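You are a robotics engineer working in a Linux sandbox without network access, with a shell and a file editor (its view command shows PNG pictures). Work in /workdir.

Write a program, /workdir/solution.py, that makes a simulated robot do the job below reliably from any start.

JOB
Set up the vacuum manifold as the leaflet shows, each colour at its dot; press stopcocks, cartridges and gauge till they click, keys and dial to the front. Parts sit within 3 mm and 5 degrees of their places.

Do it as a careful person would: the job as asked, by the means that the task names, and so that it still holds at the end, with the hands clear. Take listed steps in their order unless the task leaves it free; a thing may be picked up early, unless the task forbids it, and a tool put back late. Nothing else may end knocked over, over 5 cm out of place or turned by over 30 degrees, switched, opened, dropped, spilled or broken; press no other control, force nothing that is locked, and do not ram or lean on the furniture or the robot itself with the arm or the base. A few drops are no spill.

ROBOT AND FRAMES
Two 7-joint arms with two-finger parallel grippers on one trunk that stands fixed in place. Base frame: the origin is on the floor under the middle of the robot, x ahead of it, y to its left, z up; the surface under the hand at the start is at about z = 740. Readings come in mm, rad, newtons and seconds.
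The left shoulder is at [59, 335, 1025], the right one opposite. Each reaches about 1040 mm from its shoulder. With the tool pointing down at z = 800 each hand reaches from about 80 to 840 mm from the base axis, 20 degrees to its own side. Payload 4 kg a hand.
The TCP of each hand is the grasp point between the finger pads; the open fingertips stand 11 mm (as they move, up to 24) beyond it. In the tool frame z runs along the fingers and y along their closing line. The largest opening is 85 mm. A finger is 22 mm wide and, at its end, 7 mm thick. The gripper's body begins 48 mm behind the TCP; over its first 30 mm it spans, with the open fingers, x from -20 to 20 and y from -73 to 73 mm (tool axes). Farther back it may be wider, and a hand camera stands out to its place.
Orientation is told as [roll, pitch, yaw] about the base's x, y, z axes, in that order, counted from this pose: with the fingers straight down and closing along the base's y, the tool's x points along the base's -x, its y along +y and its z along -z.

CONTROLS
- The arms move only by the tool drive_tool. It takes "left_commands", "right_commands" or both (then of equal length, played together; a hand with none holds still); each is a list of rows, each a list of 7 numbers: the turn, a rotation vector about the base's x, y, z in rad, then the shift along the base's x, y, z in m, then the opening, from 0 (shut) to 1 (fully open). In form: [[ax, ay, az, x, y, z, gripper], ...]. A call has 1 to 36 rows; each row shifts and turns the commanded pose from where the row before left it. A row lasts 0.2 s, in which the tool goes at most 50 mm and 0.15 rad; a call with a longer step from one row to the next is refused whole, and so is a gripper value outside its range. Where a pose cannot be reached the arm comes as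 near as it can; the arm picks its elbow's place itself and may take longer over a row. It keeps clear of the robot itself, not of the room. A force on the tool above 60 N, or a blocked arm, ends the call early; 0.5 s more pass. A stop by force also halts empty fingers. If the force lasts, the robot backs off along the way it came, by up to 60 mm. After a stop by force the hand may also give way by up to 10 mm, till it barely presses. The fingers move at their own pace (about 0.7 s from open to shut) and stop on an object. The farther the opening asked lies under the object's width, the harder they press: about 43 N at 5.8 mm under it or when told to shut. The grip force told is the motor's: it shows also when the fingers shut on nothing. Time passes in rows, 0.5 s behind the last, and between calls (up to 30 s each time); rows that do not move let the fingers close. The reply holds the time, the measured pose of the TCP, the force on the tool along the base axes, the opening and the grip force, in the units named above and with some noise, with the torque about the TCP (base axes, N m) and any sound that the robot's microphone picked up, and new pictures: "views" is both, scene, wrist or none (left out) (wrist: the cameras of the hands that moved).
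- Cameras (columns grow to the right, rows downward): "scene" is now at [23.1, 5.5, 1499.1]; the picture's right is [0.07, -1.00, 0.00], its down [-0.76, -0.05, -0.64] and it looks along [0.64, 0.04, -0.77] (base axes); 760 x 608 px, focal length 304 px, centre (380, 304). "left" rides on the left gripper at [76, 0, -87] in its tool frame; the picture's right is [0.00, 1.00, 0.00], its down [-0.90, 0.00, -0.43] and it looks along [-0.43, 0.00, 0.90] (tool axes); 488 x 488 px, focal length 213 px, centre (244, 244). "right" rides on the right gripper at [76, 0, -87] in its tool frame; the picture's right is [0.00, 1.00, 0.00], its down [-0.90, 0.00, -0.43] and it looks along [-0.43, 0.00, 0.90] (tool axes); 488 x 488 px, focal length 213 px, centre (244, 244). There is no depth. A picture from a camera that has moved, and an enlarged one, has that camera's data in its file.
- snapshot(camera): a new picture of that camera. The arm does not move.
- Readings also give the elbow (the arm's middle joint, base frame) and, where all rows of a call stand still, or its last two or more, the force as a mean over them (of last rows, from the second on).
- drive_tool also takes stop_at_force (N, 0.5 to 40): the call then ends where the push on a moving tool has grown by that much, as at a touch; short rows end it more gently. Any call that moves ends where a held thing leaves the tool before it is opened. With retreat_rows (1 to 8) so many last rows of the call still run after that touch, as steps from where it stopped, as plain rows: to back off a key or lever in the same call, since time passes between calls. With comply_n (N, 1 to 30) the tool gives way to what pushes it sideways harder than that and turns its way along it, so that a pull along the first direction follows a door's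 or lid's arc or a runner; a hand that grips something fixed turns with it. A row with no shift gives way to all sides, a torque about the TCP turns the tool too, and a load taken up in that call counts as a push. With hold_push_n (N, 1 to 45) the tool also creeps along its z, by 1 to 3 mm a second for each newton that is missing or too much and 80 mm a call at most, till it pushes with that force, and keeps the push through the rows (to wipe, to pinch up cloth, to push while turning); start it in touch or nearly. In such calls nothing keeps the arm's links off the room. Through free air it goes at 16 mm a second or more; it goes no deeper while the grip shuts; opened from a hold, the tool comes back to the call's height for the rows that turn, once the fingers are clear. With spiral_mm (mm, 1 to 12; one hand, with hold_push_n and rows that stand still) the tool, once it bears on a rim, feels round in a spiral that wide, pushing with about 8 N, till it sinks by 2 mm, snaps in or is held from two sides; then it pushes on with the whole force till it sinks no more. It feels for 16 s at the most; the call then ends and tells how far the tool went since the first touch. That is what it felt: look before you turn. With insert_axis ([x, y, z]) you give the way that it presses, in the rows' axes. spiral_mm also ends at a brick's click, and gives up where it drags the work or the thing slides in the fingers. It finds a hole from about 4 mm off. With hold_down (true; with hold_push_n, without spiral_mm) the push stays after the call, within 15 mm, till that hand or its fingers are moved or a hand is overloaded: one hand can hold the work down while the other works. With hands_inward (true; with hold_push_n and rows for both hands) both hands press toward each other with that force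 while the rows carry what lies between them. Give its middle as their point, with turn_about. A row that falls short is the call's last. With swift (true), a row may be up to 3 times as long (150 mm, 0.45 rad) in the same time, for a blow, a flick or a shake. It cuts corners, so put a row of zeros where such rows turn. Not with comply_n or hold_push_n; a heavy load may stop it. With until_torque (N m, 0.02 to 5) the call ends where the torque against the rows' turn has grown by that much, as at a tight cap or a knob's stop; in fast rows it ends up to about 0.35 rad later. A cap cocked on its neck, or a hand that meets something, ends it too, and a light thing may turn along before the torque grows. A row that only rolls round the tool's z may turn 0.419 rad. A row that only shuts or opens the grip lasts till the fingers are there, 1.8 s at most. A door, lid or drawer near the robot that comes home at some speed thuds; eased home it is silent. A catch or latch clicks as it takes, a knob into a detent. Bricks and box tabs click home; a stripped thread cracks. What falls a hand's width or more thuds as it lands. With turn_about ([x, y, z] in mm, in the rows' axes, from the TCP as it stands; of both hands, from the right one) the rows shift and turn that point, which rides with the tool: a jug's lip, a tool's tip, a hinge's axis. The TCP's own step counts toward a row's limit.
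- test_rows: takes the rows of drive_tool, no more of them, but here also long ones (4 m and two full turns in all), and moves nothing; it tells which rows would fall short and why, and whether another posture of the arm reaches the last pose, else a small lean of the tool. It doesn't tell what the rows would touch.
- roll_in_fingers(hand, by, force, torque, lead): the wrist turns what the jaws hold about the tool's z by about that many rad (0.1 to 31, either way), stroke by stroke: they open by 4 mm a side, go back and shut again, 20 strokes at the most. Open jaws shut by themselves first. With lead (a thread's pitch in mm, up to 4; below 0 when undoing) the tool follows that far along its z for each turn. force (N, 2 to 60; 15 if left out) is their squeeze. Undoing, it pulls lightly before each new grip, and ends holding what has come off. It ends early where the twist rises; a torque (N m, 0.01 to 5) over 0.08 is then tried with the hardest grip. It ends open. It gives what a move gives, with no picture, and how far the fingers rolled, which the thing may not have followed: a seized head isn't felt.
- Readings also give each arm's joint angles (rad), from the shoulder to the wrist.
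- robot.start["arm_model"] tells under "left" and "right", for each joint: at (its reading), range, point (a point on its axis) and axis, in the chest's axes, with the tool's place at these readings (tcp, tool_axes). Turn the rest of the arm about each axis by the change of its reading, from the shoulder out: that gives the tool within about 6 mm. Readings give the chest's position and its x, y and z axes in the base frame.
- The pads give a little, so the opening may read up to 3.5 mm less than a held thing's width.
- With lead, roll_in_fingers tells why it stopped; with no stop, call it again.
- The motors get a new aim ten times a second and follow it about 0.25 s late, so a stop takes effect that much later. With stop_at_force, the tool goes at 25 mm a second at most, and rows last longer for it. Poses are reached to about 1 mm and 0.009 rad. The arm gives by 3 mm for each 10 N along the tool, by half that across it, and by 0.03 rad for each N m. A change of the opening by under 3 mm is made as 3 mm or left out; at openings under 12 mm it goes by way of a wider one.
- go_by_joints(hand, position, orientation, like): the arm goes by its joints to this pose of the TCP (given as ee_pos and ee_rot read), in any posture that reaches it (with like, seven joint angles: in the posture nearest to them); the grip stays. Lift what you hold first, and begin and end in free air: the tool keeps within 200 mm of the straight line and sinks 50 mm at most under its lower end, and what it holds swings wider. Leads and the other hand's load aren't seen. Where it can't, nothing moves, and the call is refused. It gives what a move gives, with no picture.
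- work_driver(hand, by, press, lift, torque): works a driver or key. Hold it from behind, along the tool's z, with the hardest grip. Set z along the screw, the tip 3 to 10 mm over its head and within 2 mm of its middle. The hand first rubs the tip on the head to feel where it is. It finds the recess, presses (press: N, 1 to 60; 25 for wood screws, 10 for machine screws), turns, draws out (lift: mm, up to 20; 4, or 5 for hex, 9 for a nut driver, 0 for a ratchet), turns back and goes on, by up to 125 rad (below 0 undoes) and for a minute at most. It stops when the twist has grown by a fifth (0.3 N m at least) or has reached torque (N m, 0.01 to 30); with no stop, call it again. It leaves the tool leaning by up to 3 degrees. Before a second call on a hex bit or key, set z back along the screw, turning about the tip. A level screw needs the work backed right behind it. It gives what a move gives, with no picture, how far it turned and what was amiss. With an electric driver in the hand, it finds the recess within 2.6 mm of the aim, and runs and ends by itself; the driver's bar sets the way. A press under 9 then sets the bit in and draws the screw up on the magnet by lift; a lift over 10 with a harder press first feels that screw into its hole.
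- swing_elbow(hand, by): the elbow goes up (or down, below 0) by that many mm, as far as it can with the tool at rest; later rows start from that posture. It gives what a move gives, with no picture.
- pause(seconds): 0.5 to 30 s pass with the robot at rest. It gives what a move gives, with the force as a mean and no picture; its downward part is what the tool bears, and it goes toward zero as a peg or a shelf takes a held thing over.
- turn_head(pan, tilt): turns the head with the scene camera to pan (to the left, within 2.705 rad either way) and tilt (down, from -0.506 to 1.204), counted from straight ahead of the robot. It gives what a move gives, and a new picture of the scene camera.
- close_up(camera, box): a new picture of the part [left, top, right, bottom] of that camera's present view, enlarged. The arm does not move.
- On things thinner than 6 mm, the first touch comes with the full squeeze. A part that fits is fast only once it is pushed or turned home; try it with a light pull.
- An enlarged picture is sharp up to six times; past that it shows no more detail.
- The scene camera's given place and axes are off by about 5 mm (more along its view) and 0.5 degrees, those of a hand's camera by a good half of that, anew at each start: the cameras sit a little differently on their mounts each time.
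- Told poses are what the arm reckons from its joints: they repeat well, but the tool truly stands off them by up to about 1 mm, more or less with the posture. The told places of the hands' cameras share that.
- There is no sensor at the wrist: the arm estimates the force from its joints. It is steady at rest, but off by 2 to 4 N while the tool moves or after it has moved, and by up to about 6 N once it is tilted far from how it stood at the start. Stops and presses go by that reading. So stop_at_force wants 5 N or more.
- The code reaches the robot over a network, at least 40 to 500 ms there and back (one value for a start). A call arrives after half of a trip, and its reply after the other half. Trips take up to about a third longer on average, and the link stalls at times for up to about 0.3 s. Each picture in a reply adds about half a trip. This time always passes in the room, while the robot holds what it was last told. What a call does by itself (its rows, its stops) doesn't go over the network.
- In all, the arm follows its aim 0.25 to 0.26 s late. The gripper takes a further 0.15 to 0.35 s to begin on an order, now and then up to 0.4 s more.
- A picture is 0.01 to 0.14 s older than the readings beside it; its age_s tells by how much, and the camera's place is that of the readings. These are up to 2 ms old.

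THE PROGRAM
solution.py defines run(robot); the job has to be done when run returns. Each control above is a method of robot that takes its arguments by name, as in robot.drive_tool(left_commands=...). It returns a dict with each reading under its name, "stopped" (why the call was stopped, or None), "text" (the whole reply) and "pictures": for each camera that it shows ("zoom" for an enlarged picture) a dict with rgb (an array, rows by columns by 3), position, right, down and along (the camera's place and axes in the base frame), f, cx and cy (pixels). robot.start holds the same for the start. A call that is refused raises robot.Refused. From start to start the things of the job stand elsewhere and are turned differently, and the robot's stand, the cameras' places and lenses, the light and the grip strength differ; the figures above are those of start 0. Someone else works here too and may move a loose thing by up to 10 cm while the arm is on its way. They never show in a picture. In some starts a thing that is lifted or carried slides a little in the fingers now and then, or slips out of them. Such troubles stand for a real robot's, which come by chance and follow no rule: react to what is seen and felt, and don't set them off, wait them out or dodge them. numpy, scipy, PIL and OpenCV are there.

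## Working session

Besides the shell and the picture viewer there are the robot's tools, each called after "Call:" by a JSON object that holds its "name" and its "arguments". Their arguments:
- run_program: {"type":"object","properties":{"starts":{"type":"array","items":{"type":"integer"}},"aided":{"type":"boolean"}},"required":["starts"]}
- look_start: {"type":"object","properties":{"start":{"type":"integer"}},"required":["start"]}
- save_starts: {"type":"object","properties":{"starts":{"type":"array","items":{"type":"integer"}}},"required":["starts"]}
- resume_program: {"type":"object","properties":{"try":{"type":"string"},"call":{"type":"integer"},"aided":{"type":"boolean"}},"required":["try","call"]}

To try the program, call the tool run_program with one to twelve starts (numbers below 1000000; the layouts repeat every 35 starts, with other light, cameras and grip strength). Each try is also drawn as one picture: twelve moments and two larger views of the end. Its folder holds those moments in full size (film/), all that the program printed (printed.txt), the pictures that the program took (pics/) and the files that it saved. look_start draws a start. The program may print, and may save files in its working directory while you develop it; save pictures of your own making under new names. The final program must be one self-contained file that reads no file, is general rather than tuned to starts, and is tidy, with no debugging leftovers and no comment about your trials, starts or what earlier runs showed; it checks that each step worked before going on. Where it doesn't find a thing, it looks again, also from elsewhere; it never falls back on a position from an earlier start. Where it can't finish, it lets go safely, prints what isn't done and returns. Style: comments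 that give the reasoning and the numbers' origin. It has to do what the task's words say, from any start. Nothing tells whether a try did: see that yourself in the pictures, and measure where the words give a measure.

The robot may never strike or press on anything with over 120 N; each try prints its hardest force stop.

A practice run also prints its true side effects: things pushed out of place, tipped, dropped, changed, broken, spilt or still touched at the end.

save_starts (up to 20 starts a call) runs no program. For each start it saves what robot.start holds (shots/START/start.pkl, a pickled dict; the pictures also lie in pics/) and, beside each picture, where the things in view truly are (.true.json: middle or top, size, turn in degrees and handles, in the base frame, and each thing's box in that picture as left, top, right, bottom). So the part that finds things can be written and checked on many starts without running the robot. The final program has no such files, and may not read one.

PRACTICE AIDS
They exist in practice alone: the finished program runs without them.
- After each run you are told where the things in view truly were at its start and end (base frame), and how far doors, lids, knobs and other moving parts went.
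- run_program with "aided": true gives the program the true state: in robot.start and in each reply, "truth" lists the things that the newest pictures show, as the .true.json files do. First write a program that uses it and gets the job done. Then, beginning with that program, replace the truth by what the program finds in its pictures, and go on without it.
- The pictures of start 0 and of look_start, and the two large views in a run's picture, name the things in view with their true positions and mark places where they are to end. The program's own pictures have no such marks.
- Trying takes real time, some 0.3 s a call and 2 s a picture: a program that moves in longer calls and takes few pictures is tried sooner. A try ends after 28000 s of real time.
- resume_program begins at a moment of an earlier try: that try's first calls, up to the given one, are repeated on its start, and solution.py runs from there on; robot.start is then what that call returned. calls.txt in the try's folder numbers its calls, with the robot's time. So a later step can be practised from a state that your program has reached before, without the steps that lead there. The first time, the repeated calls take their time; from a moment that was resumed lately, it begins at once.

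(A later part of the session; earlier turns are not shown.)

Call:
{"name": "run_program", "arguments": {"starts": [88,105,106,109,110,112,113,114,117,123], "aided": true}}

```text
start 88: the program ran to its end; ended at 1213 s after 667 calls; force stops 0; side effects: none; picture: runs/049_start88/film.png
truly, at the start (base frame, mm): manifold base middle [654.0, 181.0, 759.0], turned -89.0 degrees; red catch vial middle [619.0, 374.0, 766.0], turned -45.0 degrees; yellow catch vial middle [635.0, 427.0, 766.0], turned -5.0 degrees; green catch vial middle [479.0, -7.0, 766.0], turned 91.0 degrees; blue catch vial middle [559.0, 148.0, 766.0], turned -43.0 degrees; black catch vial middle [859.0, 89.0, 766.0], turned -136.0 degrees; glass chamber middle [563.0, 526.0, 775.0], turned 91.0 degrees; manifold top plate middle [791.0, 501.0, 754.0], turned -81.0 degrees; red luer stopcock middle [613.0, -72.0, 765.0], turned -86.0 degrees; red silica cartridge middle [750.0, -222.0, 780.0], turned -88.0 degrees; yellow luer stopcock middle [619.0, -156.0, 765.0], turned -86.0 degrees; yellow silica cartridge middle [748.0, -138.0, 780.0], turned -88.0 degrees; green luer stopcock middle [611.0, -30.0, 765.0], turned -86.0 degrees; green silica cartridge middle [747.0, -96.0, 780.0], turned -88.0 degrees; blue luer stopcock middle [621.0, -198.0, 765.0], turned -86.0 degrees; blue silica cartridge middle [746.0, -54.0, 780.0], turned -88.0 degrees
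truly, at the end (base frame, mm): manifold base middle [654.0, 181.0, 759.0], turned -89.0 degrees; glass chamber middle [654.0, 191.0, 789.0], turned -89.0 degrees; manifold top plate middle [653.0, 190.0, 833.0], turned -89.0 degrees; red luer stopcock middle [647.0, 278.0, 854.0], turned -88.0 degrees; red silica cartridge middle [652.0, 278.0, 894.0], turned -164.0 degrees; yellow luer stopcock middle [648.0, 244.0, 854.0], turned -89.0 degrees; yellow silica cartridge middle [653.0, 244.0, 894.0], turned -167.0 degrees; green luer stopcock middle [648.0, 210.0, 854.0], turned -89.0 degrees; green silica cartridge middle [653.0, 210.0, 894.0], turned -88.0 degrees; blue luer stopcock middle [648.0, 176.0, 854.0], turned -91.0 degrees; blue silica cartridge middle [653.0, 176.0, 894.0], turned -120.0 degrees; black luer stopcock middle [649.0, 142.0, 854.0], turned -89.0 degrees; black silica cartridge middle [654.0, 142.0, 894.0], turned -169.0 degrees; vacuum gauge middle [654.0, 100.0, 871.0], turned -89.0 degrees; stopcock block middle [622.0, -130.0, 748.0], turned -87.0 degrees
the plate is not where it was
moved: plate
the manifold is set up

start 105: the program ran to its end; ended at 1327 s after 658 calls; force stops 1, the hardest at 60 N; side effects: none; picture: runs/049_start105/film.png
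truly, at the start (base frame, mm): manifold base middle [551.0, 89.0, 759.0], turned -172.0 degrees; red catch vial middle [768.0, -178.0, 766.0], turned -8.0 degrees; yellow catch vial middle [843.0, 216.0, 766.0], turned -2.0 degrees; green catch vial middle [815.0, -82.0, 766.0], turned -72.0 degrees; blue catch vial middle [746.0, 172.0, 766.0], turned -84.0 degrees; black catch vial middle [768.0, 107.0, 766.0], turned 121.0 degrees; glass chamber middle [534.0, 310.0, 775.0], turned -118.0 degrees; manifold top plate middle [776.0, 379.0, 754.0], turned 77.0 degrees; red luer stopcock middle [602.0, -95.0, 765.0], turned -95.0 degrees; red silica cartridge middle [697.0, -345.0, 780.0], turned -94.0 degrees; yellow luer stopcock middle [595.0, -179.0, 765.0], turned -95.0 degrees; yellow silica cartridge middle [702.0, -261.0, 780.0], turned -94.0 degrees; green luer stopcock middle [606.0, -54.0, 765.0], turned -95.0 degrees; green silica cartridge middle [705.0, -219.0, 780.0], turned -94.0 degrees; blue luer stopcock middle [592.0, -221.0, 765.0], turned -95.0 degrees; blue silica cartridge middle [707.0, -177.0, 780.0], turned -94.0 degrees
truly, at the end (base frame, mm): manifold base middle [551.0, 89.0, 759.0], turned -172.0 degrees; red catch vial middle [648.0, 103.0, 787.0], turned 0.0 degrees; yellow catch vial middle [615.0, 98.0, 787.0], turned -135.0 degrees; green catch vial middle [581.0, 93.0, 787.0], turned -64.0 degrees; blue catch vial middle [547.0, 88.0, 787.0], turned -61.0 degrees; glass chamber middle [560.0, 90.0, 789.0], turned -172.0 degrees; manifold top plate middle [560.0, 90.0, 833.0], turned -172.0 degrees; red luer stopcock middle [646.0, 108.0, 854.0], turned -172.0 degrees; red silica cartridge middle [647.0, 103.0, 894.0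], turned -81.0 degrees; yellow luer stopcock middle [613.0, 103.0, 854.0], turned -172.0 degrees; yellow silica cartridge middle [613.0, 98.0, 894.0], turned -173.0 degrees; green luer stopcock middle [579.0, 98.0, 854.0], turned -173.0 degrees; green silica cartridge middle [580.0, 93.0, 894.0], turned 172.0 degrees; blue luer stopcock middle [545.0, 93.0, 854.0], turned -171.0 degrees; blue silica cartridge middle [546.0, 88.0, 894.0], turned -68.0 degrees; black luer stopcock middle [512.0, 88.0, 854.0], turned -172.0 degrees
the manifold is set up

start 106: the program ran to its end; ended at 1288 s after 685 calls; force stops 0; side effects: none; picture: runs/049_start106/film.png
truly, at the start (base frame, mm): manifold base middle [438.0, 102.0, 759.0], turned 2.0 degrees; red catch vial middle [709.0, 159.0, 766.0], turned -130.0 degrees; yellow catch vial middle [755.0, 98.0, 766.0], turned -12.0 degrees; green catch vial middle [580.0, 246.0, 766.0], turned -110.0 degrees; blue catch vial middle [562.0, -40.0, 766.0], turned 173.0 degrees; black catch vial middle [624.0, 112.0, 766.0], turned 109.0 degrees; glass chamber middle [529.0, 348.0, 775.0], turned -170.0 degrees; manifold top plate middle [528.0, 532.0, 754.0], turned -159.0 degrees; red luer stopcock middle [458.0, -134.0, 765.0], turned -112.0 degrees; red silica cartridge middle [649.0, -266.0, 780.0], turned -92.0 degrees; yellow luer stopcock middle [427.0, -212.0, 765.0], turned -112.0 degrees; yellow silica cartridge middle [653.0, -182.0, 780.0], turned -92.0 degrees; green luer stopcock middle [474.0, -95.0, 765.0], turned -112.0 degrees; green silica cartridge middle [655.0, -140.0, 780.0], turned -92.0 degrees; blue luer stopcock middle [411.0, -251.0, 765.0], turned -112.0 degrees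; blue silica cartridge middle [656.0, -98.0, 780.0], turned -92.0 degrees
truly, at the end (base frame, mm): manifold base middle [438.0, 102.0, 759.0], turned 2.0 degrees; glass chamber middle [428.0, 102.0, 789.0], turned -178.0 degrees; manifold top plate middle [427.0, 101.0, 833.0], turned 2.0 degrees; red luer stopcock middle [339.0, 94.0, 854.0], turned 1.0 degrees; red silica cartridge middle [339.0, 99.0, 894.0], turned -73.0 degrees; yellow luer stopcock middle [373.0, 95.0, 854.0], turned 1.0 degrees; yellow silica cartridge middle [373.0, 100.0, 894.0], turned -28.0 degrees; green luer stopcock middle [407.0, 96.0, 854.0], turned 2.0 degrees; green silica cartridge middle [407.0, 101.0, 894.0], turned -78.0 degrees; blue luer stopcock middle [441.0, 97.0, 854.0], turned 2.0 degrees; blue silica cartridge middle [441.0, 102.0, 894.0], turned -44.0 degrees; black luer stopcock middle [475.0, 98.0, 854.0], turned 1.0 degrees; black silica cartridge middle [475.0, 103.0, 894.0], turned 153.0 degrees; vacuum gauge middle [517.0, 104.0, 871.0], turned 2.0 degrees; stopcock block middle [441.0, -189.0, 748.0], turned -112.0 degrees; cartridge block middle [653.0, -182.0, 748.0], turned -92.0 degrees
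the manifold is set up

start 109: the program ran to its end; ended at 1140 s after 657 calls; force stops 0; side effects: none; picture: runs/049_start109/film.png
truly, at the start (base frame, mm): manifold base middle [662.0, 186.0, 759.0], turned -95.0 degrees; red catch vial middle [919.0, -55.0, 766.0], turned -98.0 degrees; yellow catch vial middle [798.0, 254.0, 766.0], turned -178.0 degrees; green catch vial middle [757.0, 64.0, 766.0], turned -58.0 degrees; blue catch vial middle [553.0, 233.0, 766.0], turned -39.0 degrees; black catch vial middle [786.0, 340.0, 766.0], turned 155.0 degrees; glass chamber middle [508.0, 390.0, 775.0], turned 113.0 degrees; manifold top plate middle [745.0, 506.0, 754.0], turned -77.0 degrees; red luer stopcock middle [537.0, -59.0, 765.0], turned -62.0 degrees; red silica cartridge middle [708.0, -204.0, 780.0], turned -95.0 degrees; yellow luer stopcock middle [577.0, -134.0, 765.0], turned -62.0 degrees; yellow silica cartridge middle [716.0, -121.0, 780.0], turned -95.0 degrees; green luer stopcock middle [518.0, -22.0, 765.0], turned -62.0 degrees; green silica cartridge middle [720.0, -79.0, 780.0], turned -95.0 degrees; blue luer stopcock middle [596.0, -171.0, 765.0], turned -62.0 degrees; blue silica cartridge middle [724.0, -37.0, 780.0], turned -95.0 degrees
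truly, at the end (base frame, mm): manifold base middle [662.0, 186.0, 759.0], turned -95.0 degrees; glass chamber middle [664.0, 196.0, 789.0], turned 85.0 degrees; manifold top plate middle [664.0, 197.0, 833.0], turned -95.0 degrees; red luer stopcock middle [666.0, 285.0, 854.0], turned -94.0 degrees; red silica cartridge middle [671.0, 284.0, 894.0], turned -170.0 degrees; yellow luer stopcock middle [663.0, 251.0, 854.0], turned -95.0 degrees; yellow silica cartridge middle [669.0, 251.0, 894.0], turned -175.0 degrees; green luer stopcock middle [661.0, 217.0, 854.0], turned -95.0 degrees; green silica cartridge middle [666.0, 217.0, 894.0], turned -125.0 degrees; blue luer stopcock middle [658.0, 183.0, 854.0], turned -95.0 degrees; blue silica cartridge middle [663.0, 183.0, 894.0], turned -96.0 degrees; black luer stopcock middle [655.0, 150.0, 854.0], turned -95.0 degrees; black silica cartridge middle [660.0, 149.0, 894.0], turned 171.0 degrees; vacuum gauge middle [657.0, 107.0, 871.0], turned -94.0 degrees; stopcock block middle [569.0, -107.0, 748.0], turned -62.0 degrees; cartridge block middle [716.0, -122.0, 748.0], turned -95.0 degrees
the manifold is set up

start 110: the program ran to its end; ended at 1359 s after 602 calls; force stops 0; side effects: none; picture: runs/049_start110/film.png
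truly, at the start (base frame, mm): manifold base middle [515.0, 92.0, 759.0], turned -105.0 degrees; red catch vial middle [729.0, 136.0, 766.0], turned -17.0 degrees; yellow catch vial middle [545.0, 437.0, 766.0], turned 88.0 degrees; green catch vial middle [797.0, 17.0, 766.0], turned 82.0 degrees; blue catch vial middle [664.0, 395.0, 766.0], turned -162.0 degrees; black catch vial middle [737.0, 200.0, 766.0], turned -24.0 degrees; glass chamber middle [547.0, 313.0, 775.0], turned -170.0 degrees; manifold top plate middle [728.0, 345.0, 754.0], turned -91.0 degrees; red luer stopcock middle [507.0, -202.0, 765.0], turned -68.0 degrees; red silica cartridge middle [678.0, -315.0, 780.0], turned -100.0 degrees; yellow luer stopcock middle [538.0, -280.0, 765.0], turned -68.0 degrees; yellow silica cartridge middle [692.0, -232.0, 780.0], turned -100.0 degrees; green luer stopcock middle [492.0, -163.0, 765.0], turned -68.0 degrees; green silica cartridge middle [699.0, -191.0, 780.0], turned -100.0 degrees; blue luer stopcock middle [554.0, -319.0, 765.0], turned -68.0 degrees; blue silica cartridge middle [706.0, -149.0, 780.0], turned -100.0 degrees
truly, at the end (base frame, mm): manifold base middle [515.0, 92.0, 759.0], turned -105.0 degrees; glass chamber middle [517.0, 102.0, 789.0], turned 75.0 degrees; manifold top plate middle [516.0, 102.0, 833.0], turned -105.0 degrees; red luer stopcock middle [534.0, 188.0, 854.0], turned -105.0 degrees; red silica cartridge middle [539.0, 187.0, 894.0], turned -105.0 degrees; yellow luer stopcock middle [525.0, 156.0, 854.0], turned -104.0 degrees; yellow silica cartridge middle [530.0, 154.0, 895.0], turned -104.0 degrees; green luer stopcock middle [516.0, 123.0, 854.0], turned -104.0 degrees; green silica cartridge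 middle [521.0, 121.0, 894.0], turned -135.0 degrees; blue luer stopcock middle [508.0, 90.0, 854.0], turned -105.0 degrees; blue silica cartridge middle [513.0, 88.0, 894.0], turned -106.0 degrees; black luer stopcock middle [499.0, 57.0, 854.0], turned -105.0 degrees; black silica cartridge middle [504.0, 56.0, 894.0], turned -105.0 degrees; vacuum gauge middle [493.0, 15.0, 871.0], turned -105.0 degrees; stopcock block middle [533.0, -254.0, 748.0], turned -68.0 degrees; cartridge block middle [692.0, -232.0, 748.0], turned -100.0 degrees
the manifold is set up

start 112: the program ran to its end; ended at 1614 s after 737 calls; force stops 0; side effects: none; picture: runs/049_start112/film.png
truly, at the start (base frame, mm): manifold base middle [490.0, 95.0, 759.0], turned 151.0 degrees; red catch vial middle [721.0, 23.0, 766.0], turned -121.0 degrees; yellow catch vial middle [805.0, 58.0, 766.0], turned -124.0 degrees; green catch vial middle [771.0, -30.0, 766.0], turned -173.0 degrees; blue catch vial middle [726.0, 241.0, 766.0], turned -90.0 degrees; black catch vial middle [767.0, 264.0, 766.0], turned -163.0 degrees; glass chamber middle [546.0, 381.0, 775.0], turned -62.0 degrees; manifold top plate middle [762.0, 453.0, 754.0], turned -2.0 degrees; red luer stopcock middle [566.0, -186.0, 765.0], turned -108.0 degrees; red silica cartridge middle [713.0, -320.0, 780.0], turned -74.0 degrees; yellow luer stopcock middle [540.0, -266.0, 765.0], turned -108.0 degrees; yellow silica cartridge middle [689.0, -239.0, 780.0], turned -74.0 degrees; green luer stopcock middle [579.0, -146.0, 765.0], turned -108.0 degrees; green silica cartridge middle [677.0, -199.0, 780.0], turned -74.0 degrees; blue luer stopcock middle [527.0, -306.0, 765.0], turned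 -108.0 degrees; blue silica cartridge middle [665.0, -158.0, 780.0], turned -74.0 degrees
truly, at the end (base frame, mm): manifold base middle [491.0, 95.0, 759.0], turned 151.0 degrees; red catch vial middle [576.0, 47.0, 787.0], turned -136.0 degrees; yellow catch vial middle [546.0, 63.0, 787.0], turned 111.0 degrees; glass chamber middle [500.0, 89.0, 789.0], turned -29.0 degrees; manifold top plate middle [500.0, 89.0, 833.0], turned 151.0 degrees; red luer stopcock middle [579.0, 51.0, 854.0], turned 151.0 degrees; red silica cartridge middle [577.0, 46.0, 894.0], turned -28.0 degrees; yellow luer stopcock middle [549.0, 67.0, 854.0], turned 151.0 degrees; yellow silica cartridge middle [547.0, 63.0, 894.0], turned 107.0 degrees; green luer stopcock middle [520.0, 84.0, 854.0], turned 152.0 degrees; green silica cartridge middle [517.0, 79.0, 894.0], turned 107.0 degrees; blue luer stopcock middle [490.0, 100.0, 854.0], turned 151.0 degrees; blue silica cartridge middle [487.0, 96.0, 895.0], turned 110.0 degrees; black luer stopcock middle [460.0, 117.0, 854.0], turned 151.0 degrees; black silica cartridge middle [458.0, 112.0, 894.0], turned -7.0 degrees; vacuum gauge middle [421.0, 132.0, 871.0], turned 151.0 degrees
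the plate slipped out of the fingers
the manifold is set up

start 113: the program did not end by itself; ended at 104 s after 44 calls; force stops 0; side effects: none; picture: runs/049_start113/film.png
truly, at the start (base frame, mm): manifold base middle [454.0, 195.0, 759.0], turned 169.0 degrees; red catch vial middle [730.0, 115.0, 766.0], turned 107.0 degrees; yellow catch vial middle [702.0, 152.0, 766.0], turned 110.0 degrees; green catch vial middle [692.0, 290.0, 766.0], turned 169.0 degrees; blue catch vial middle [677.0, 18.0, 766.0], turned -108.0 degrees; black catch vial middle [713.0, -33.0, 766.0], turned -150.0 degrees; glass chamber middle [441.0, 464.0, 775.0], turned -53.0 degrees; manifold top plate middle [687.0, 599.0, 754.0], turned 123.0 degrees; red luer stopcock middle [411.0, -62.0, 765.0], turned -80.0 degrees; red silica cartridge middle [571.0, -139.0, 780.0], turned -75.0 degrees; yellow luer stopcock middle [426.0, -145.0, 765.0], turned -80.0 degrees; yellow silica cartridge middle [549.0, -57.0, 780.0], turned -75.0 degrees; green luer stopcock middle [403.0, -21.0, 765.0], turned -80.0 degrees; green silica cartridge middle [538.0, -17.0, 780.0], turned -75.0 degrees; blue luer stopcock middle [434.0, -186.0, 765.0], turned -80.0 degrees; blue silica cartridge middle [528.0, 24.0, 780.0], turned -75.0 degrees
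truly, at the end (base frame, mm): manifold base middle [454.0, 195.0, 759.0], turned 169.0 degrees; red catch vial middle [730.0, 115.0, 766.0], turned 107.0 degrees; yellow catch vial middle [702.0, 152.0, 766.0], turned 110.0 degrees; green catch vial middle [692.0, 290.0, 766.0], turned 169.0 degrees; blue catch vial middle [677.0, 18.0, 766.0], turned -108.0 degrees; black catch vial middle [713.0, -33.0, 766.0], turned -150.0 degrees; glass chamber middle [441.0, 464.0, 775.0], turned -53.0 degrees; manifold top plate middle [687.0, 599.0, 754.0], turned 123.0 degrees; red luer stopcock middle [411.0, -62.0, 765.0], turned -80.0 degrees; red silica cartridge middle [571.0, -139.0, 780.0], turned -75.0 degrees; yellow luer stopcock middle [426.0, -145.0, 765.0], turned -80.0 degrees; yellow silica cartridge middle [549.0, -57.0, 780.0], turned -75.0 degrees; green luer stopcock middle [403.0, -21.0, 765.0], turned -80.0 degrees; green silica cartridge middle [538.0, -17.0, 780.0], turned -75.0 degrees; blue luer stopcock middle [434.0, -186.0, 765.0], turned -80.0 degrees; blue silica cartridge middle [528.0, 24.0, 780.0], turned -75.0 degrees

start 114: the program ran to its end; ended at 1375 s after 779 calls; force stops 1, the hardest at 60 N; side effects: none; picture: runs/049_start114/film.png
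truly, at the start (base frame, mm): manifold base middle [646.0, 90.0, 759.0], turned -96.0 degrees; red catch vial middle [779.0, 24.0, 766.0], turned -148.0 degrees; yellow catch vial middle [784.0, -63.0, 766.0], turned -72.0 degrees; green catch vial middle [491.0, 120.0, 766.0], turned -46.0 degrees; blue catch vial middle [774.0, 186.0, 766.0], turned -152.0 degrees; black catch vial middle [758.0, 95.0, 766.0], turned 158.0 degrees; glass chamber middle [571.0, 412.0, 775.0], turned -66.0 degrees; manifold top plate middle [849.0, 309.0, 754.0], turned -86.0 degrees; red luer stopcock middle [565.0, -165.0, 765.0], turned -77.0 degrees; red silica cartridge middle [680.0, -345.0, 780.0], turned -90.0 degrees; yellow luer stopcock middle [584.0, -247.0, 765.0], turned -77.0 degrees; yellow silica cartridge middle [681.0, -261.0, 780.0], turned -90.0 degrees; green luer stopcock middle [556.0, -124.0, 765.0], turned -77.0 degrees; green silica cartridge middle [681.0, -219.0, 780.0], turned -90.0 degrees; blue luer stopcock middle [593.0, -288.0, 765.0], turned -77.0 degrees; blue silica cartridge middle [681.0, -177.0, 780.0], turned -90.0 degrees
truly, at the end (base frame, mm): manifold base middle [646.0, 89.0, 759.0], turned -96.0 degrees; glass chamber middle [647.0, 99.0, 789.0], turned -96.0 degrees; manifold top plate middle [646.0, 99.0, 833.0], turned -96.0 degrees; red luer stopcock middle [651.0, 187.0, 854.0], turned -96.0 degrees; red silica cartridge middle [656.0, 187.0, 894.0], turned -96.0 degrees; yellow luer stopcock middle [647.0, 154.0, 854.0], turned -97.0 degrees; yellow silica cartridge middle [652.0, 153.0, 894.0], turned 26.0 degrees; green luer stopcock middle [644.0, 120.0, 854.0], turned -97.0 degrees; green silica cartridge middle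 [649.0, 119.0, 894.0], turned -97.0 degrees; blue luer stopcock middle [640.0, 86.0, 854.0], turned -97.0 degrees; blue silica cartridge middle [645.0, 86.0, 894.0], turned -127.0 degrees; black luer stopcock middle [636.0, 52.0, 854.0], turned -96.0 degrees; black silica cartridge middle [641.0, 52.0, 894.0], turned -23.0 degrees; vacuum gauge middle [637.0, 10.0, 871.0], turned -96.0 degrees; stopcock block middle [583.0, -221.0, 748.0], turned -77.0 degrees; cartridge block middle [681.0, -262.0, 748.0], turned -90.0 degrees
the plate is not where it was
moved: plate
the yellow cartridge slipped out of the fingers
the manifold is set up

start 117: the program ran to its end; ended at 1180 s after 640 calls; force stops 0; side effects: none; picture: runs/049_start117/film.png
truly, at the start (base frame, mm): manifold base middle [516.0, 101.0, 759.0], turned 171.0 degrees; red catch vial middle [589.0, 225.0, 766.0], turned 103.0 degrees; yellow catch vial middle [498.0, 257.0, 766.0], turned 52.0 degrees; green catch vial middle [762.0, -26.0, 766.0], turned 165.0 degrees; blue catch vial middle [453.0, 240.0, 766.0], turned -56.0 degrees; black catch vial middle [715.0, 297.0, 766.0], turned 98.0 degrees; glass chamber middle [445.0, 404.0, 775.0], turned -108.0 degrees; manifold top plate middle [588.0, 501.0, 754.0], turned 98.0 degrees; red luer stopcock middle [532.0, -101.0, 765.0], turned -95.0 degrees; red silica cartridge middle [666.0, -198.0, 780.0], turned -75.0 degrees; yellow luer stopcock middle [525.0, -184.0, 765.0], turned -95.0 degrees; yellow silica cartridge middle [644.0, -116.0, 780.0], turned -75.0 degrees; green luer stopcock middle [536.0, -59.0, 765.0], turned -95.0 degrees; green silica cartridge middle [634.0, -76.0, 780.0], turned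 -75.0 degrees; blue luer stopcock middle [522.0, -226.0, 765.0], turned -95.0 degrees; blue silica cartridge middle [623.0, -35.0, 780.0], turned -75.0 degrees
truly, at the end (base frame, mm): manifold base middle [516.0, 101.0, 759.0], turned 171.0 degrees; glass chamber middle [525.0, 100.0, 789.0], turned 171.0 degrees; manifold top plate middle [525.0, 100.0, 833.0], turned 171.0 degrees; red silica cartridge middle [612.0, 86.0, 894.0], turned -69.0 degrees; yellow silica cartridge middle [578.0, 92.0, 894.0], turned -158.0 degrees; green luer stopcock middle [545.0, 102.0, 854.0], turned 171.0 degrees; green silica cartridge middle [545.0, 97.0, 894.0], turned 170.0 degrees; blue luer stopcock middle [512.0, 107.0, 854.0], turned 171.0 degrees; blue silica cartridge middle [511.0, 102.0, 895.0], turned -38.0 degrees; black luer stopcock middle [478.0, 112.0, 854.0], turned 171.0 degrees; black silica cartridge middle [477.0, 107.0, 894.0], turned -39.0 degrees; vacuum gauge middle [436.0, 114.0, 871.0], turned 171.0 degrees; stopcock block middle [532.0, -159.0, 748.0], turned -95.0 degrees; cartridge block middle [644.0, -116.0, 748.0], turned -75.0 degrees
the manifold is set up

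start 123: the program ran to its end; ended at 1518 s after 813 calls; force stops 0; side effects: none; picture: runs/049_start123/film.png
truly, at the start (base frame, mm): manifold base middle [654.0, 181.0, 759.0], turned -89.0 degrees; red catch vial middle [619.0, 374.0, 766.0], turned -45.0 degrees; yellow catch vial middle [635.0, 427.0, 766.0], turned -5.0 degrees; green catch vial middle [479.0, -7.0, 766.0], turned 91.0 degrees; blue catch vial middle [559.0, 148.0, 766.0], turned -43.0 degrees; black catch vial middle [859.0, 89.0, 766.0], turned -136.0 degrees; glass chamber middle [563.0, 526.0, 775.0], turned 91.0 degrees; manifold top plate middle [791.0, 501.0, 754.0], turned -81.0 degrees; red luer stopcock middle [613.0, -72.0, 765.0], turned -86.0 degrees; red silica cartridge middle [750.0, -222.0, 780.0], turned -88.0 degrees; yellow luer stopcock middle [619.0, -156.0, 765.0], turned -86.0 degrees; yellow silica cartridge middle [748.0, -138.0, 780.0], turned -88.0 degrees; green luer stopcock middle [611.0, -30.0, 765.0], turned -86.0 degrees; green silica cartridge middle [747.0, -96.0, 780.0], turned -88.0 degrees; blue luer stopcock middle [621.0, -198.0, 765.0], turned -86.0 degrees; blue silica cartridge middle [746.0, -54.0, 780.0], turned -88.0 degrees
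truly, at the end (base frame, mm): manifold base middle [654.0, 181.0, 759.0], turned -89.0 degrees; glass chamber middle [654.0, 190.0, 789.0], turned -89.0 degrees; manifold top plate middle [654.0, 191.0, 833.0], turned -90.0 degrees; red luer stopcock middle [648.0, 279.0, 854.0], turned -88.0 degrees; red silica cartridge middle [653.0, 279.0, 894.0], turned -85.0 degrees; yellow luer stopcock middle [648.0, 245.0, 854.0], turned -88.0 degrees; yellow silica cartridge middle [653.0, 245.0, 894.0], turned -92.0 degrees; green luer stopcock middle [649.0, 211.0, 854.0], turned -89.0 degrees; green silica cartridge middle [654.0, 211.0, 894.0], turned -90.0 degrees; blue luer stopcock middle [649.0, 177.0, 854.0], turned -89.0 degrees; blue silica cartridge middle [654.0, 177.0, 894.0], turned -95.0 degrees; black luer stopcock middle [649.0, 143.0, 854.0], turned -90.0 degrees; black silica cartridge middle [654.0, 143.0, 894.0], turned -56.0 degrees; vacuum gauge middle [655.0, 101.0, 871.0], turned 90.0 degrees; stopcock block middle [621.0, -131.0, 748.0], turned -86.0 degrees
the yellow stopcock does not go to its place held like this
the gauge does not go in
the gauge does not sit right
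the manifold is set up
```

```bash
cd /workdir; ls runs/049_start113; cat runs/049_start113/log.txt | cut -c1-220 | tail -60; cat runs/049_start113/printed.txt | tail; tail -8 runs/049_start113/calls.txt | cut -c1-200
```

```text
calls.txt
film
film.png
log.txt
ov
pics
printed.txt
solution.py
   search chamber 24371 0.93 [435.5 468.  740. ]
   fit chamber q0.85 d [-2.2 -1.7  0.1] [ 0.   0.  -0.8] at [433.3 466.3 740.1] 128.2 | err [-7.7  2.3  0.1] yaw -178.8 tilt 0/0
   search red vial 96470 0.78 [726.5 119.  740. ]
   fit red vial q0.95 d [ 0.4  0.  -0. ] [ 0.  0. -0.] at [726.9 119.  740. ] -0.0 | err [-3.1  4.   0.1] yaw 0.0 tilt 0/0
   search yellow vial 96424 0.75 [698.5 156.  740. ]
   fit yellow vial q0.96 d [-0.5  0.6 -0. ] [ 0.   0.  -0.5] at [698.  156.6 740. ] -0.5 | err [-4.   4.6  0.1] yaw 0.0 tilt 0/0
   search green vial 96381 0.83 [686.5 295.  740. ]
   fit green vial q0.92 d [ 0.1 -0.4 -0. ] [0. 0. 0.] at [686.6 294.6 740. ] 0.0 | err [-5.4  4.6  0.1] yaw 0.0 tilt 0/0
   search blue vial 96337 0.72 [673.5  22.  740. ]
   fit blue vial q0.92 d [ 0.3 -0.2 -0. ] [ 0.  0. -0.] at [673.8  21.8 740. ] -0.0 | err [-3.2  3.8  0.1] yaw 0.0 tilt 0/0
   search black vial 96292 0.73 [710.5 -30.  740. ]
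   fit black vial q0.94 d [ 0.2  0.7 -0. ] [ 0.  0. -0.] at [710.7 -29.3 740. ] -0.0 | err [-2.3  3.7  0.1] yaw 0.0 tilt 0/0
16 t59 l drive 23 [ 167.7 -322.5  -91.9] at [547.0, 237.8, 907.5] F [-0.2, -1.4, 1.0] w 85.1 0.0 q [0.066, 0.754, -0.25, 1.25, 0.171, 1.401, 1.127]
17 t60 l drive 4 [  0.9 -40.2  -8.8] at [548.4, 197.1, 898.9] F [0.1, 0.4, 2.6] w 85.1 0.0
18 close_up {'camera': 'left', 'box': [159, 67, 396, 304]}
19 t65 l drive 18 [-49.8   0.6   1.7] at [498.0, 197.5, 899.6] F [1.5, -2.2, 0.8] w 85.1 0.0 q [0.312, 0.674, 0.024, 1.408, -0.003, 1.319, 0.051]
20 close_up {'camera': 'left', 'box': [115, 48, 359, 292]}
21 t70 l drive 18 [-0.3 -0.5  0. ] at [498.6, 197.3, 899.3] F [0.7, -1.2, 0.3] w 85.1 0.0 q [0.52, 0.691, 0.387, 1.417, -0.208, 1.339, -1.079]
22 close_up {'camera': 'left', 'box': [142, 83, 385, 326]}
23 t74 l drive 17 [-118.8  362.1  100.6] at [379.4, 560.2, 998.9] F [1.5, -1.8, 2.7] w 85.1 0.2 q [-0.284, 0.255, 0.435, 1.737, -0.115, 1.175, 0.141]
24 t77 r drive 11 [ 35.9 285.  -69.4] at [455.9, -44.6, 930.7] F [1.6, 0.8, -2.5] w 85.1 0.1
25 t79 r drive 6 [-57.6 141.8 -30.9] at [398.4, 97.5, 899.7] F [0.2, -0.5, -1.0] w 85.1 0.0
26 close_up {'camera': 'right', 'box': [49, 54, 302, 307]}
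27 t82 r drive 11 [64.  33.   0.1] at [461.3, 130.9, 899.4] F [0.4, 0.6, -2.1] w 85.1 0.1
28 t84 r drive 7 [36.9 15.8  0. ] at [497.9, 146.4, 899.2] F [0.6, 0.8, -0.2] w 85.1 0.1
29 close_up {'camera': 'right', 'box': [60, 52, 320, 312]}
30 t88 r drive 13 [-78.7   2.2   0.3] at [419.9, 148.8, 900.1] F [0.7, 0.8, -0.6] w 85.1 0.0 q [0.654, 0.723, -0.476, 1.395, 0.41, 0.909, 0.75]
31 t89 r drive 5 [-21.   -1.6   0.1] at [398.1, 148.0, 899.6] F [2.5, 0.4, 0.5] w 85.1 0.0
32 t91 r swing 1 [0 0 0] at [398.2, 147.8, 899.9] F [1.4, 0.3, -0.1] w 85.1 0.1
33 close_up {'camera': 'right', 'box': [140, 84, 364, 308]}
34 t94 r drive 9 [  68.6 -159.2   30.5] at [466.4, -11.9, 930.4] F [1.1, -0.3, 0.0] w 85.1 0.1
35 t95 r drive 5 [  12.9 -112.3   21.8] at [479.8, -124.2, 952.7] F [1.1, 1.9, -1.0] w 85.1 0.2
36 t97 r drive 4 [ -9.2 -83.5  17.4] at [470.7, -207.4, 969.9] F [0.6, 2.4, 0.2] w 85.1 0.1
37 t98 r drive 4 [-24.2 -74.5  17.4] at [446.1, -282.1, 987.6] F [-0.1, 2.3, 0.6] w 85.1 0.0
38 t100 r drive 5 [-26.4 -48.4  13.1] at [419.7, -330.5, 1001.0] F [0.6, -0.2, -2.0] w 85.1 0.2
   search base 777 0.76 [458.1 195.4 740. ]
   fit base q0.95 d [ 1.4  0.5 -2.3] [-0.2 -0.3 -0.1] at [459.5 195.9 737.7] 169.5 | err [-4.4  2.8 -1.8] yaw 0.5 tilt 0/0
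   search base 777 0.60 [459.1 188.4 740. ]
   fit base q0.93 d [ 1.3 -0.3 -0.5] [-0.2 -0.   1.1] at [460.4 188.1 739.5] 169.3 | err [-3.5 -4.9 -0. ] yaw 0.3 tilt 0/0
   search base 777 0.58 [469.1 189.4 740. ]
   fit base q0.96 d [-1.8  0.1 -2.7] [-0.1 -0.2 -0.4] at [467.3 189.5 737.3] 169.3 | err [ 3.4 -3.6 -2.2] yaw 0.3 tilt 0/0
   search base 777 0.70 [469.1 197.4 740. ]
   fit base q0.97 d [-0.5 -0.8 -2.2] [ 0.1 -0.4 -0.4] at [468.6 196.7 737.8] 169.3 | err [ 4.6  3.5 -1.8] yaw 0.3 tilt 0/0
   search base 777 0.60 [462.1 194.4 740. ]
   fit base q0.93 d [-0.1  1.9 -2.4] [-0.1 -0.4 -0.6] at [462.  196.3 737.6] 169.1 | err [-1.9  3.3 -2. ] yaw 0.1 tilt 0/0
   search base 777 0.58 [462.1 193.4 740. ]
   fit base q0.92 d [-0.8  0.3 -2. ] [ 0.2 -0.5 -0.4] at [461.3 193.7 738. ] 169.3 | err [-2.7  0.5 -1.5] yaw 0.3 tilt 1/0
   search base 777 0.77 [462.1 193.4 740. ]
   fit base q0.96 d [ 0.8  0.1 -2.6] [ 0.2  0.1 -0.2] at [463.  193.6 737.4] 169.4 | err [-0.8  0.3 -2.1] yaw 0.4 tilt 0/0
   fit base q0.93 d [ 5.2 -1.6  0. ] [ 0.   0.  -0.8] at [463.3 193.8 740. ] 168.9 | err [-0.5  0.8  0.5] yaw -0.1 tilt 0/0
   mount [-0.02 -2.69  0.03] [0.01 0.25 0.55]
   mount [-1.94  4.09  1.23] [-0.3  -0.23  0.32]
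   mount [ 1.9   0.41 -2.83] [ 0.03 -0.23  0.52]
== survey cpu31
39 close_up {'camera': 'scene', 'box': [95, 170, 285, 322]}
40 close_up {'camera': 'scene', 'box': [285, 170, 475, 322]}
41 close_up {'camera': 'scene', 'box': [475, 170, 665, 322]}
42 close_up {'camera': 'scene', 'box': [95, 322, 285, 474]}
43 close_up {'camera': 'scene', 'box': [285, 322, 475, 474]}
44 close_up {'camera': 'scene', 'box': [475, 322, 665, 474]}
37 98.2 s drive_tool
38 99.9 s drive_tool
39 102.5 s close_up
40 102.7 s close_up
41 103.0 s close_up
42 103.2 s close_up
43 103.4 s close_up
44 103.6 s close_up
```

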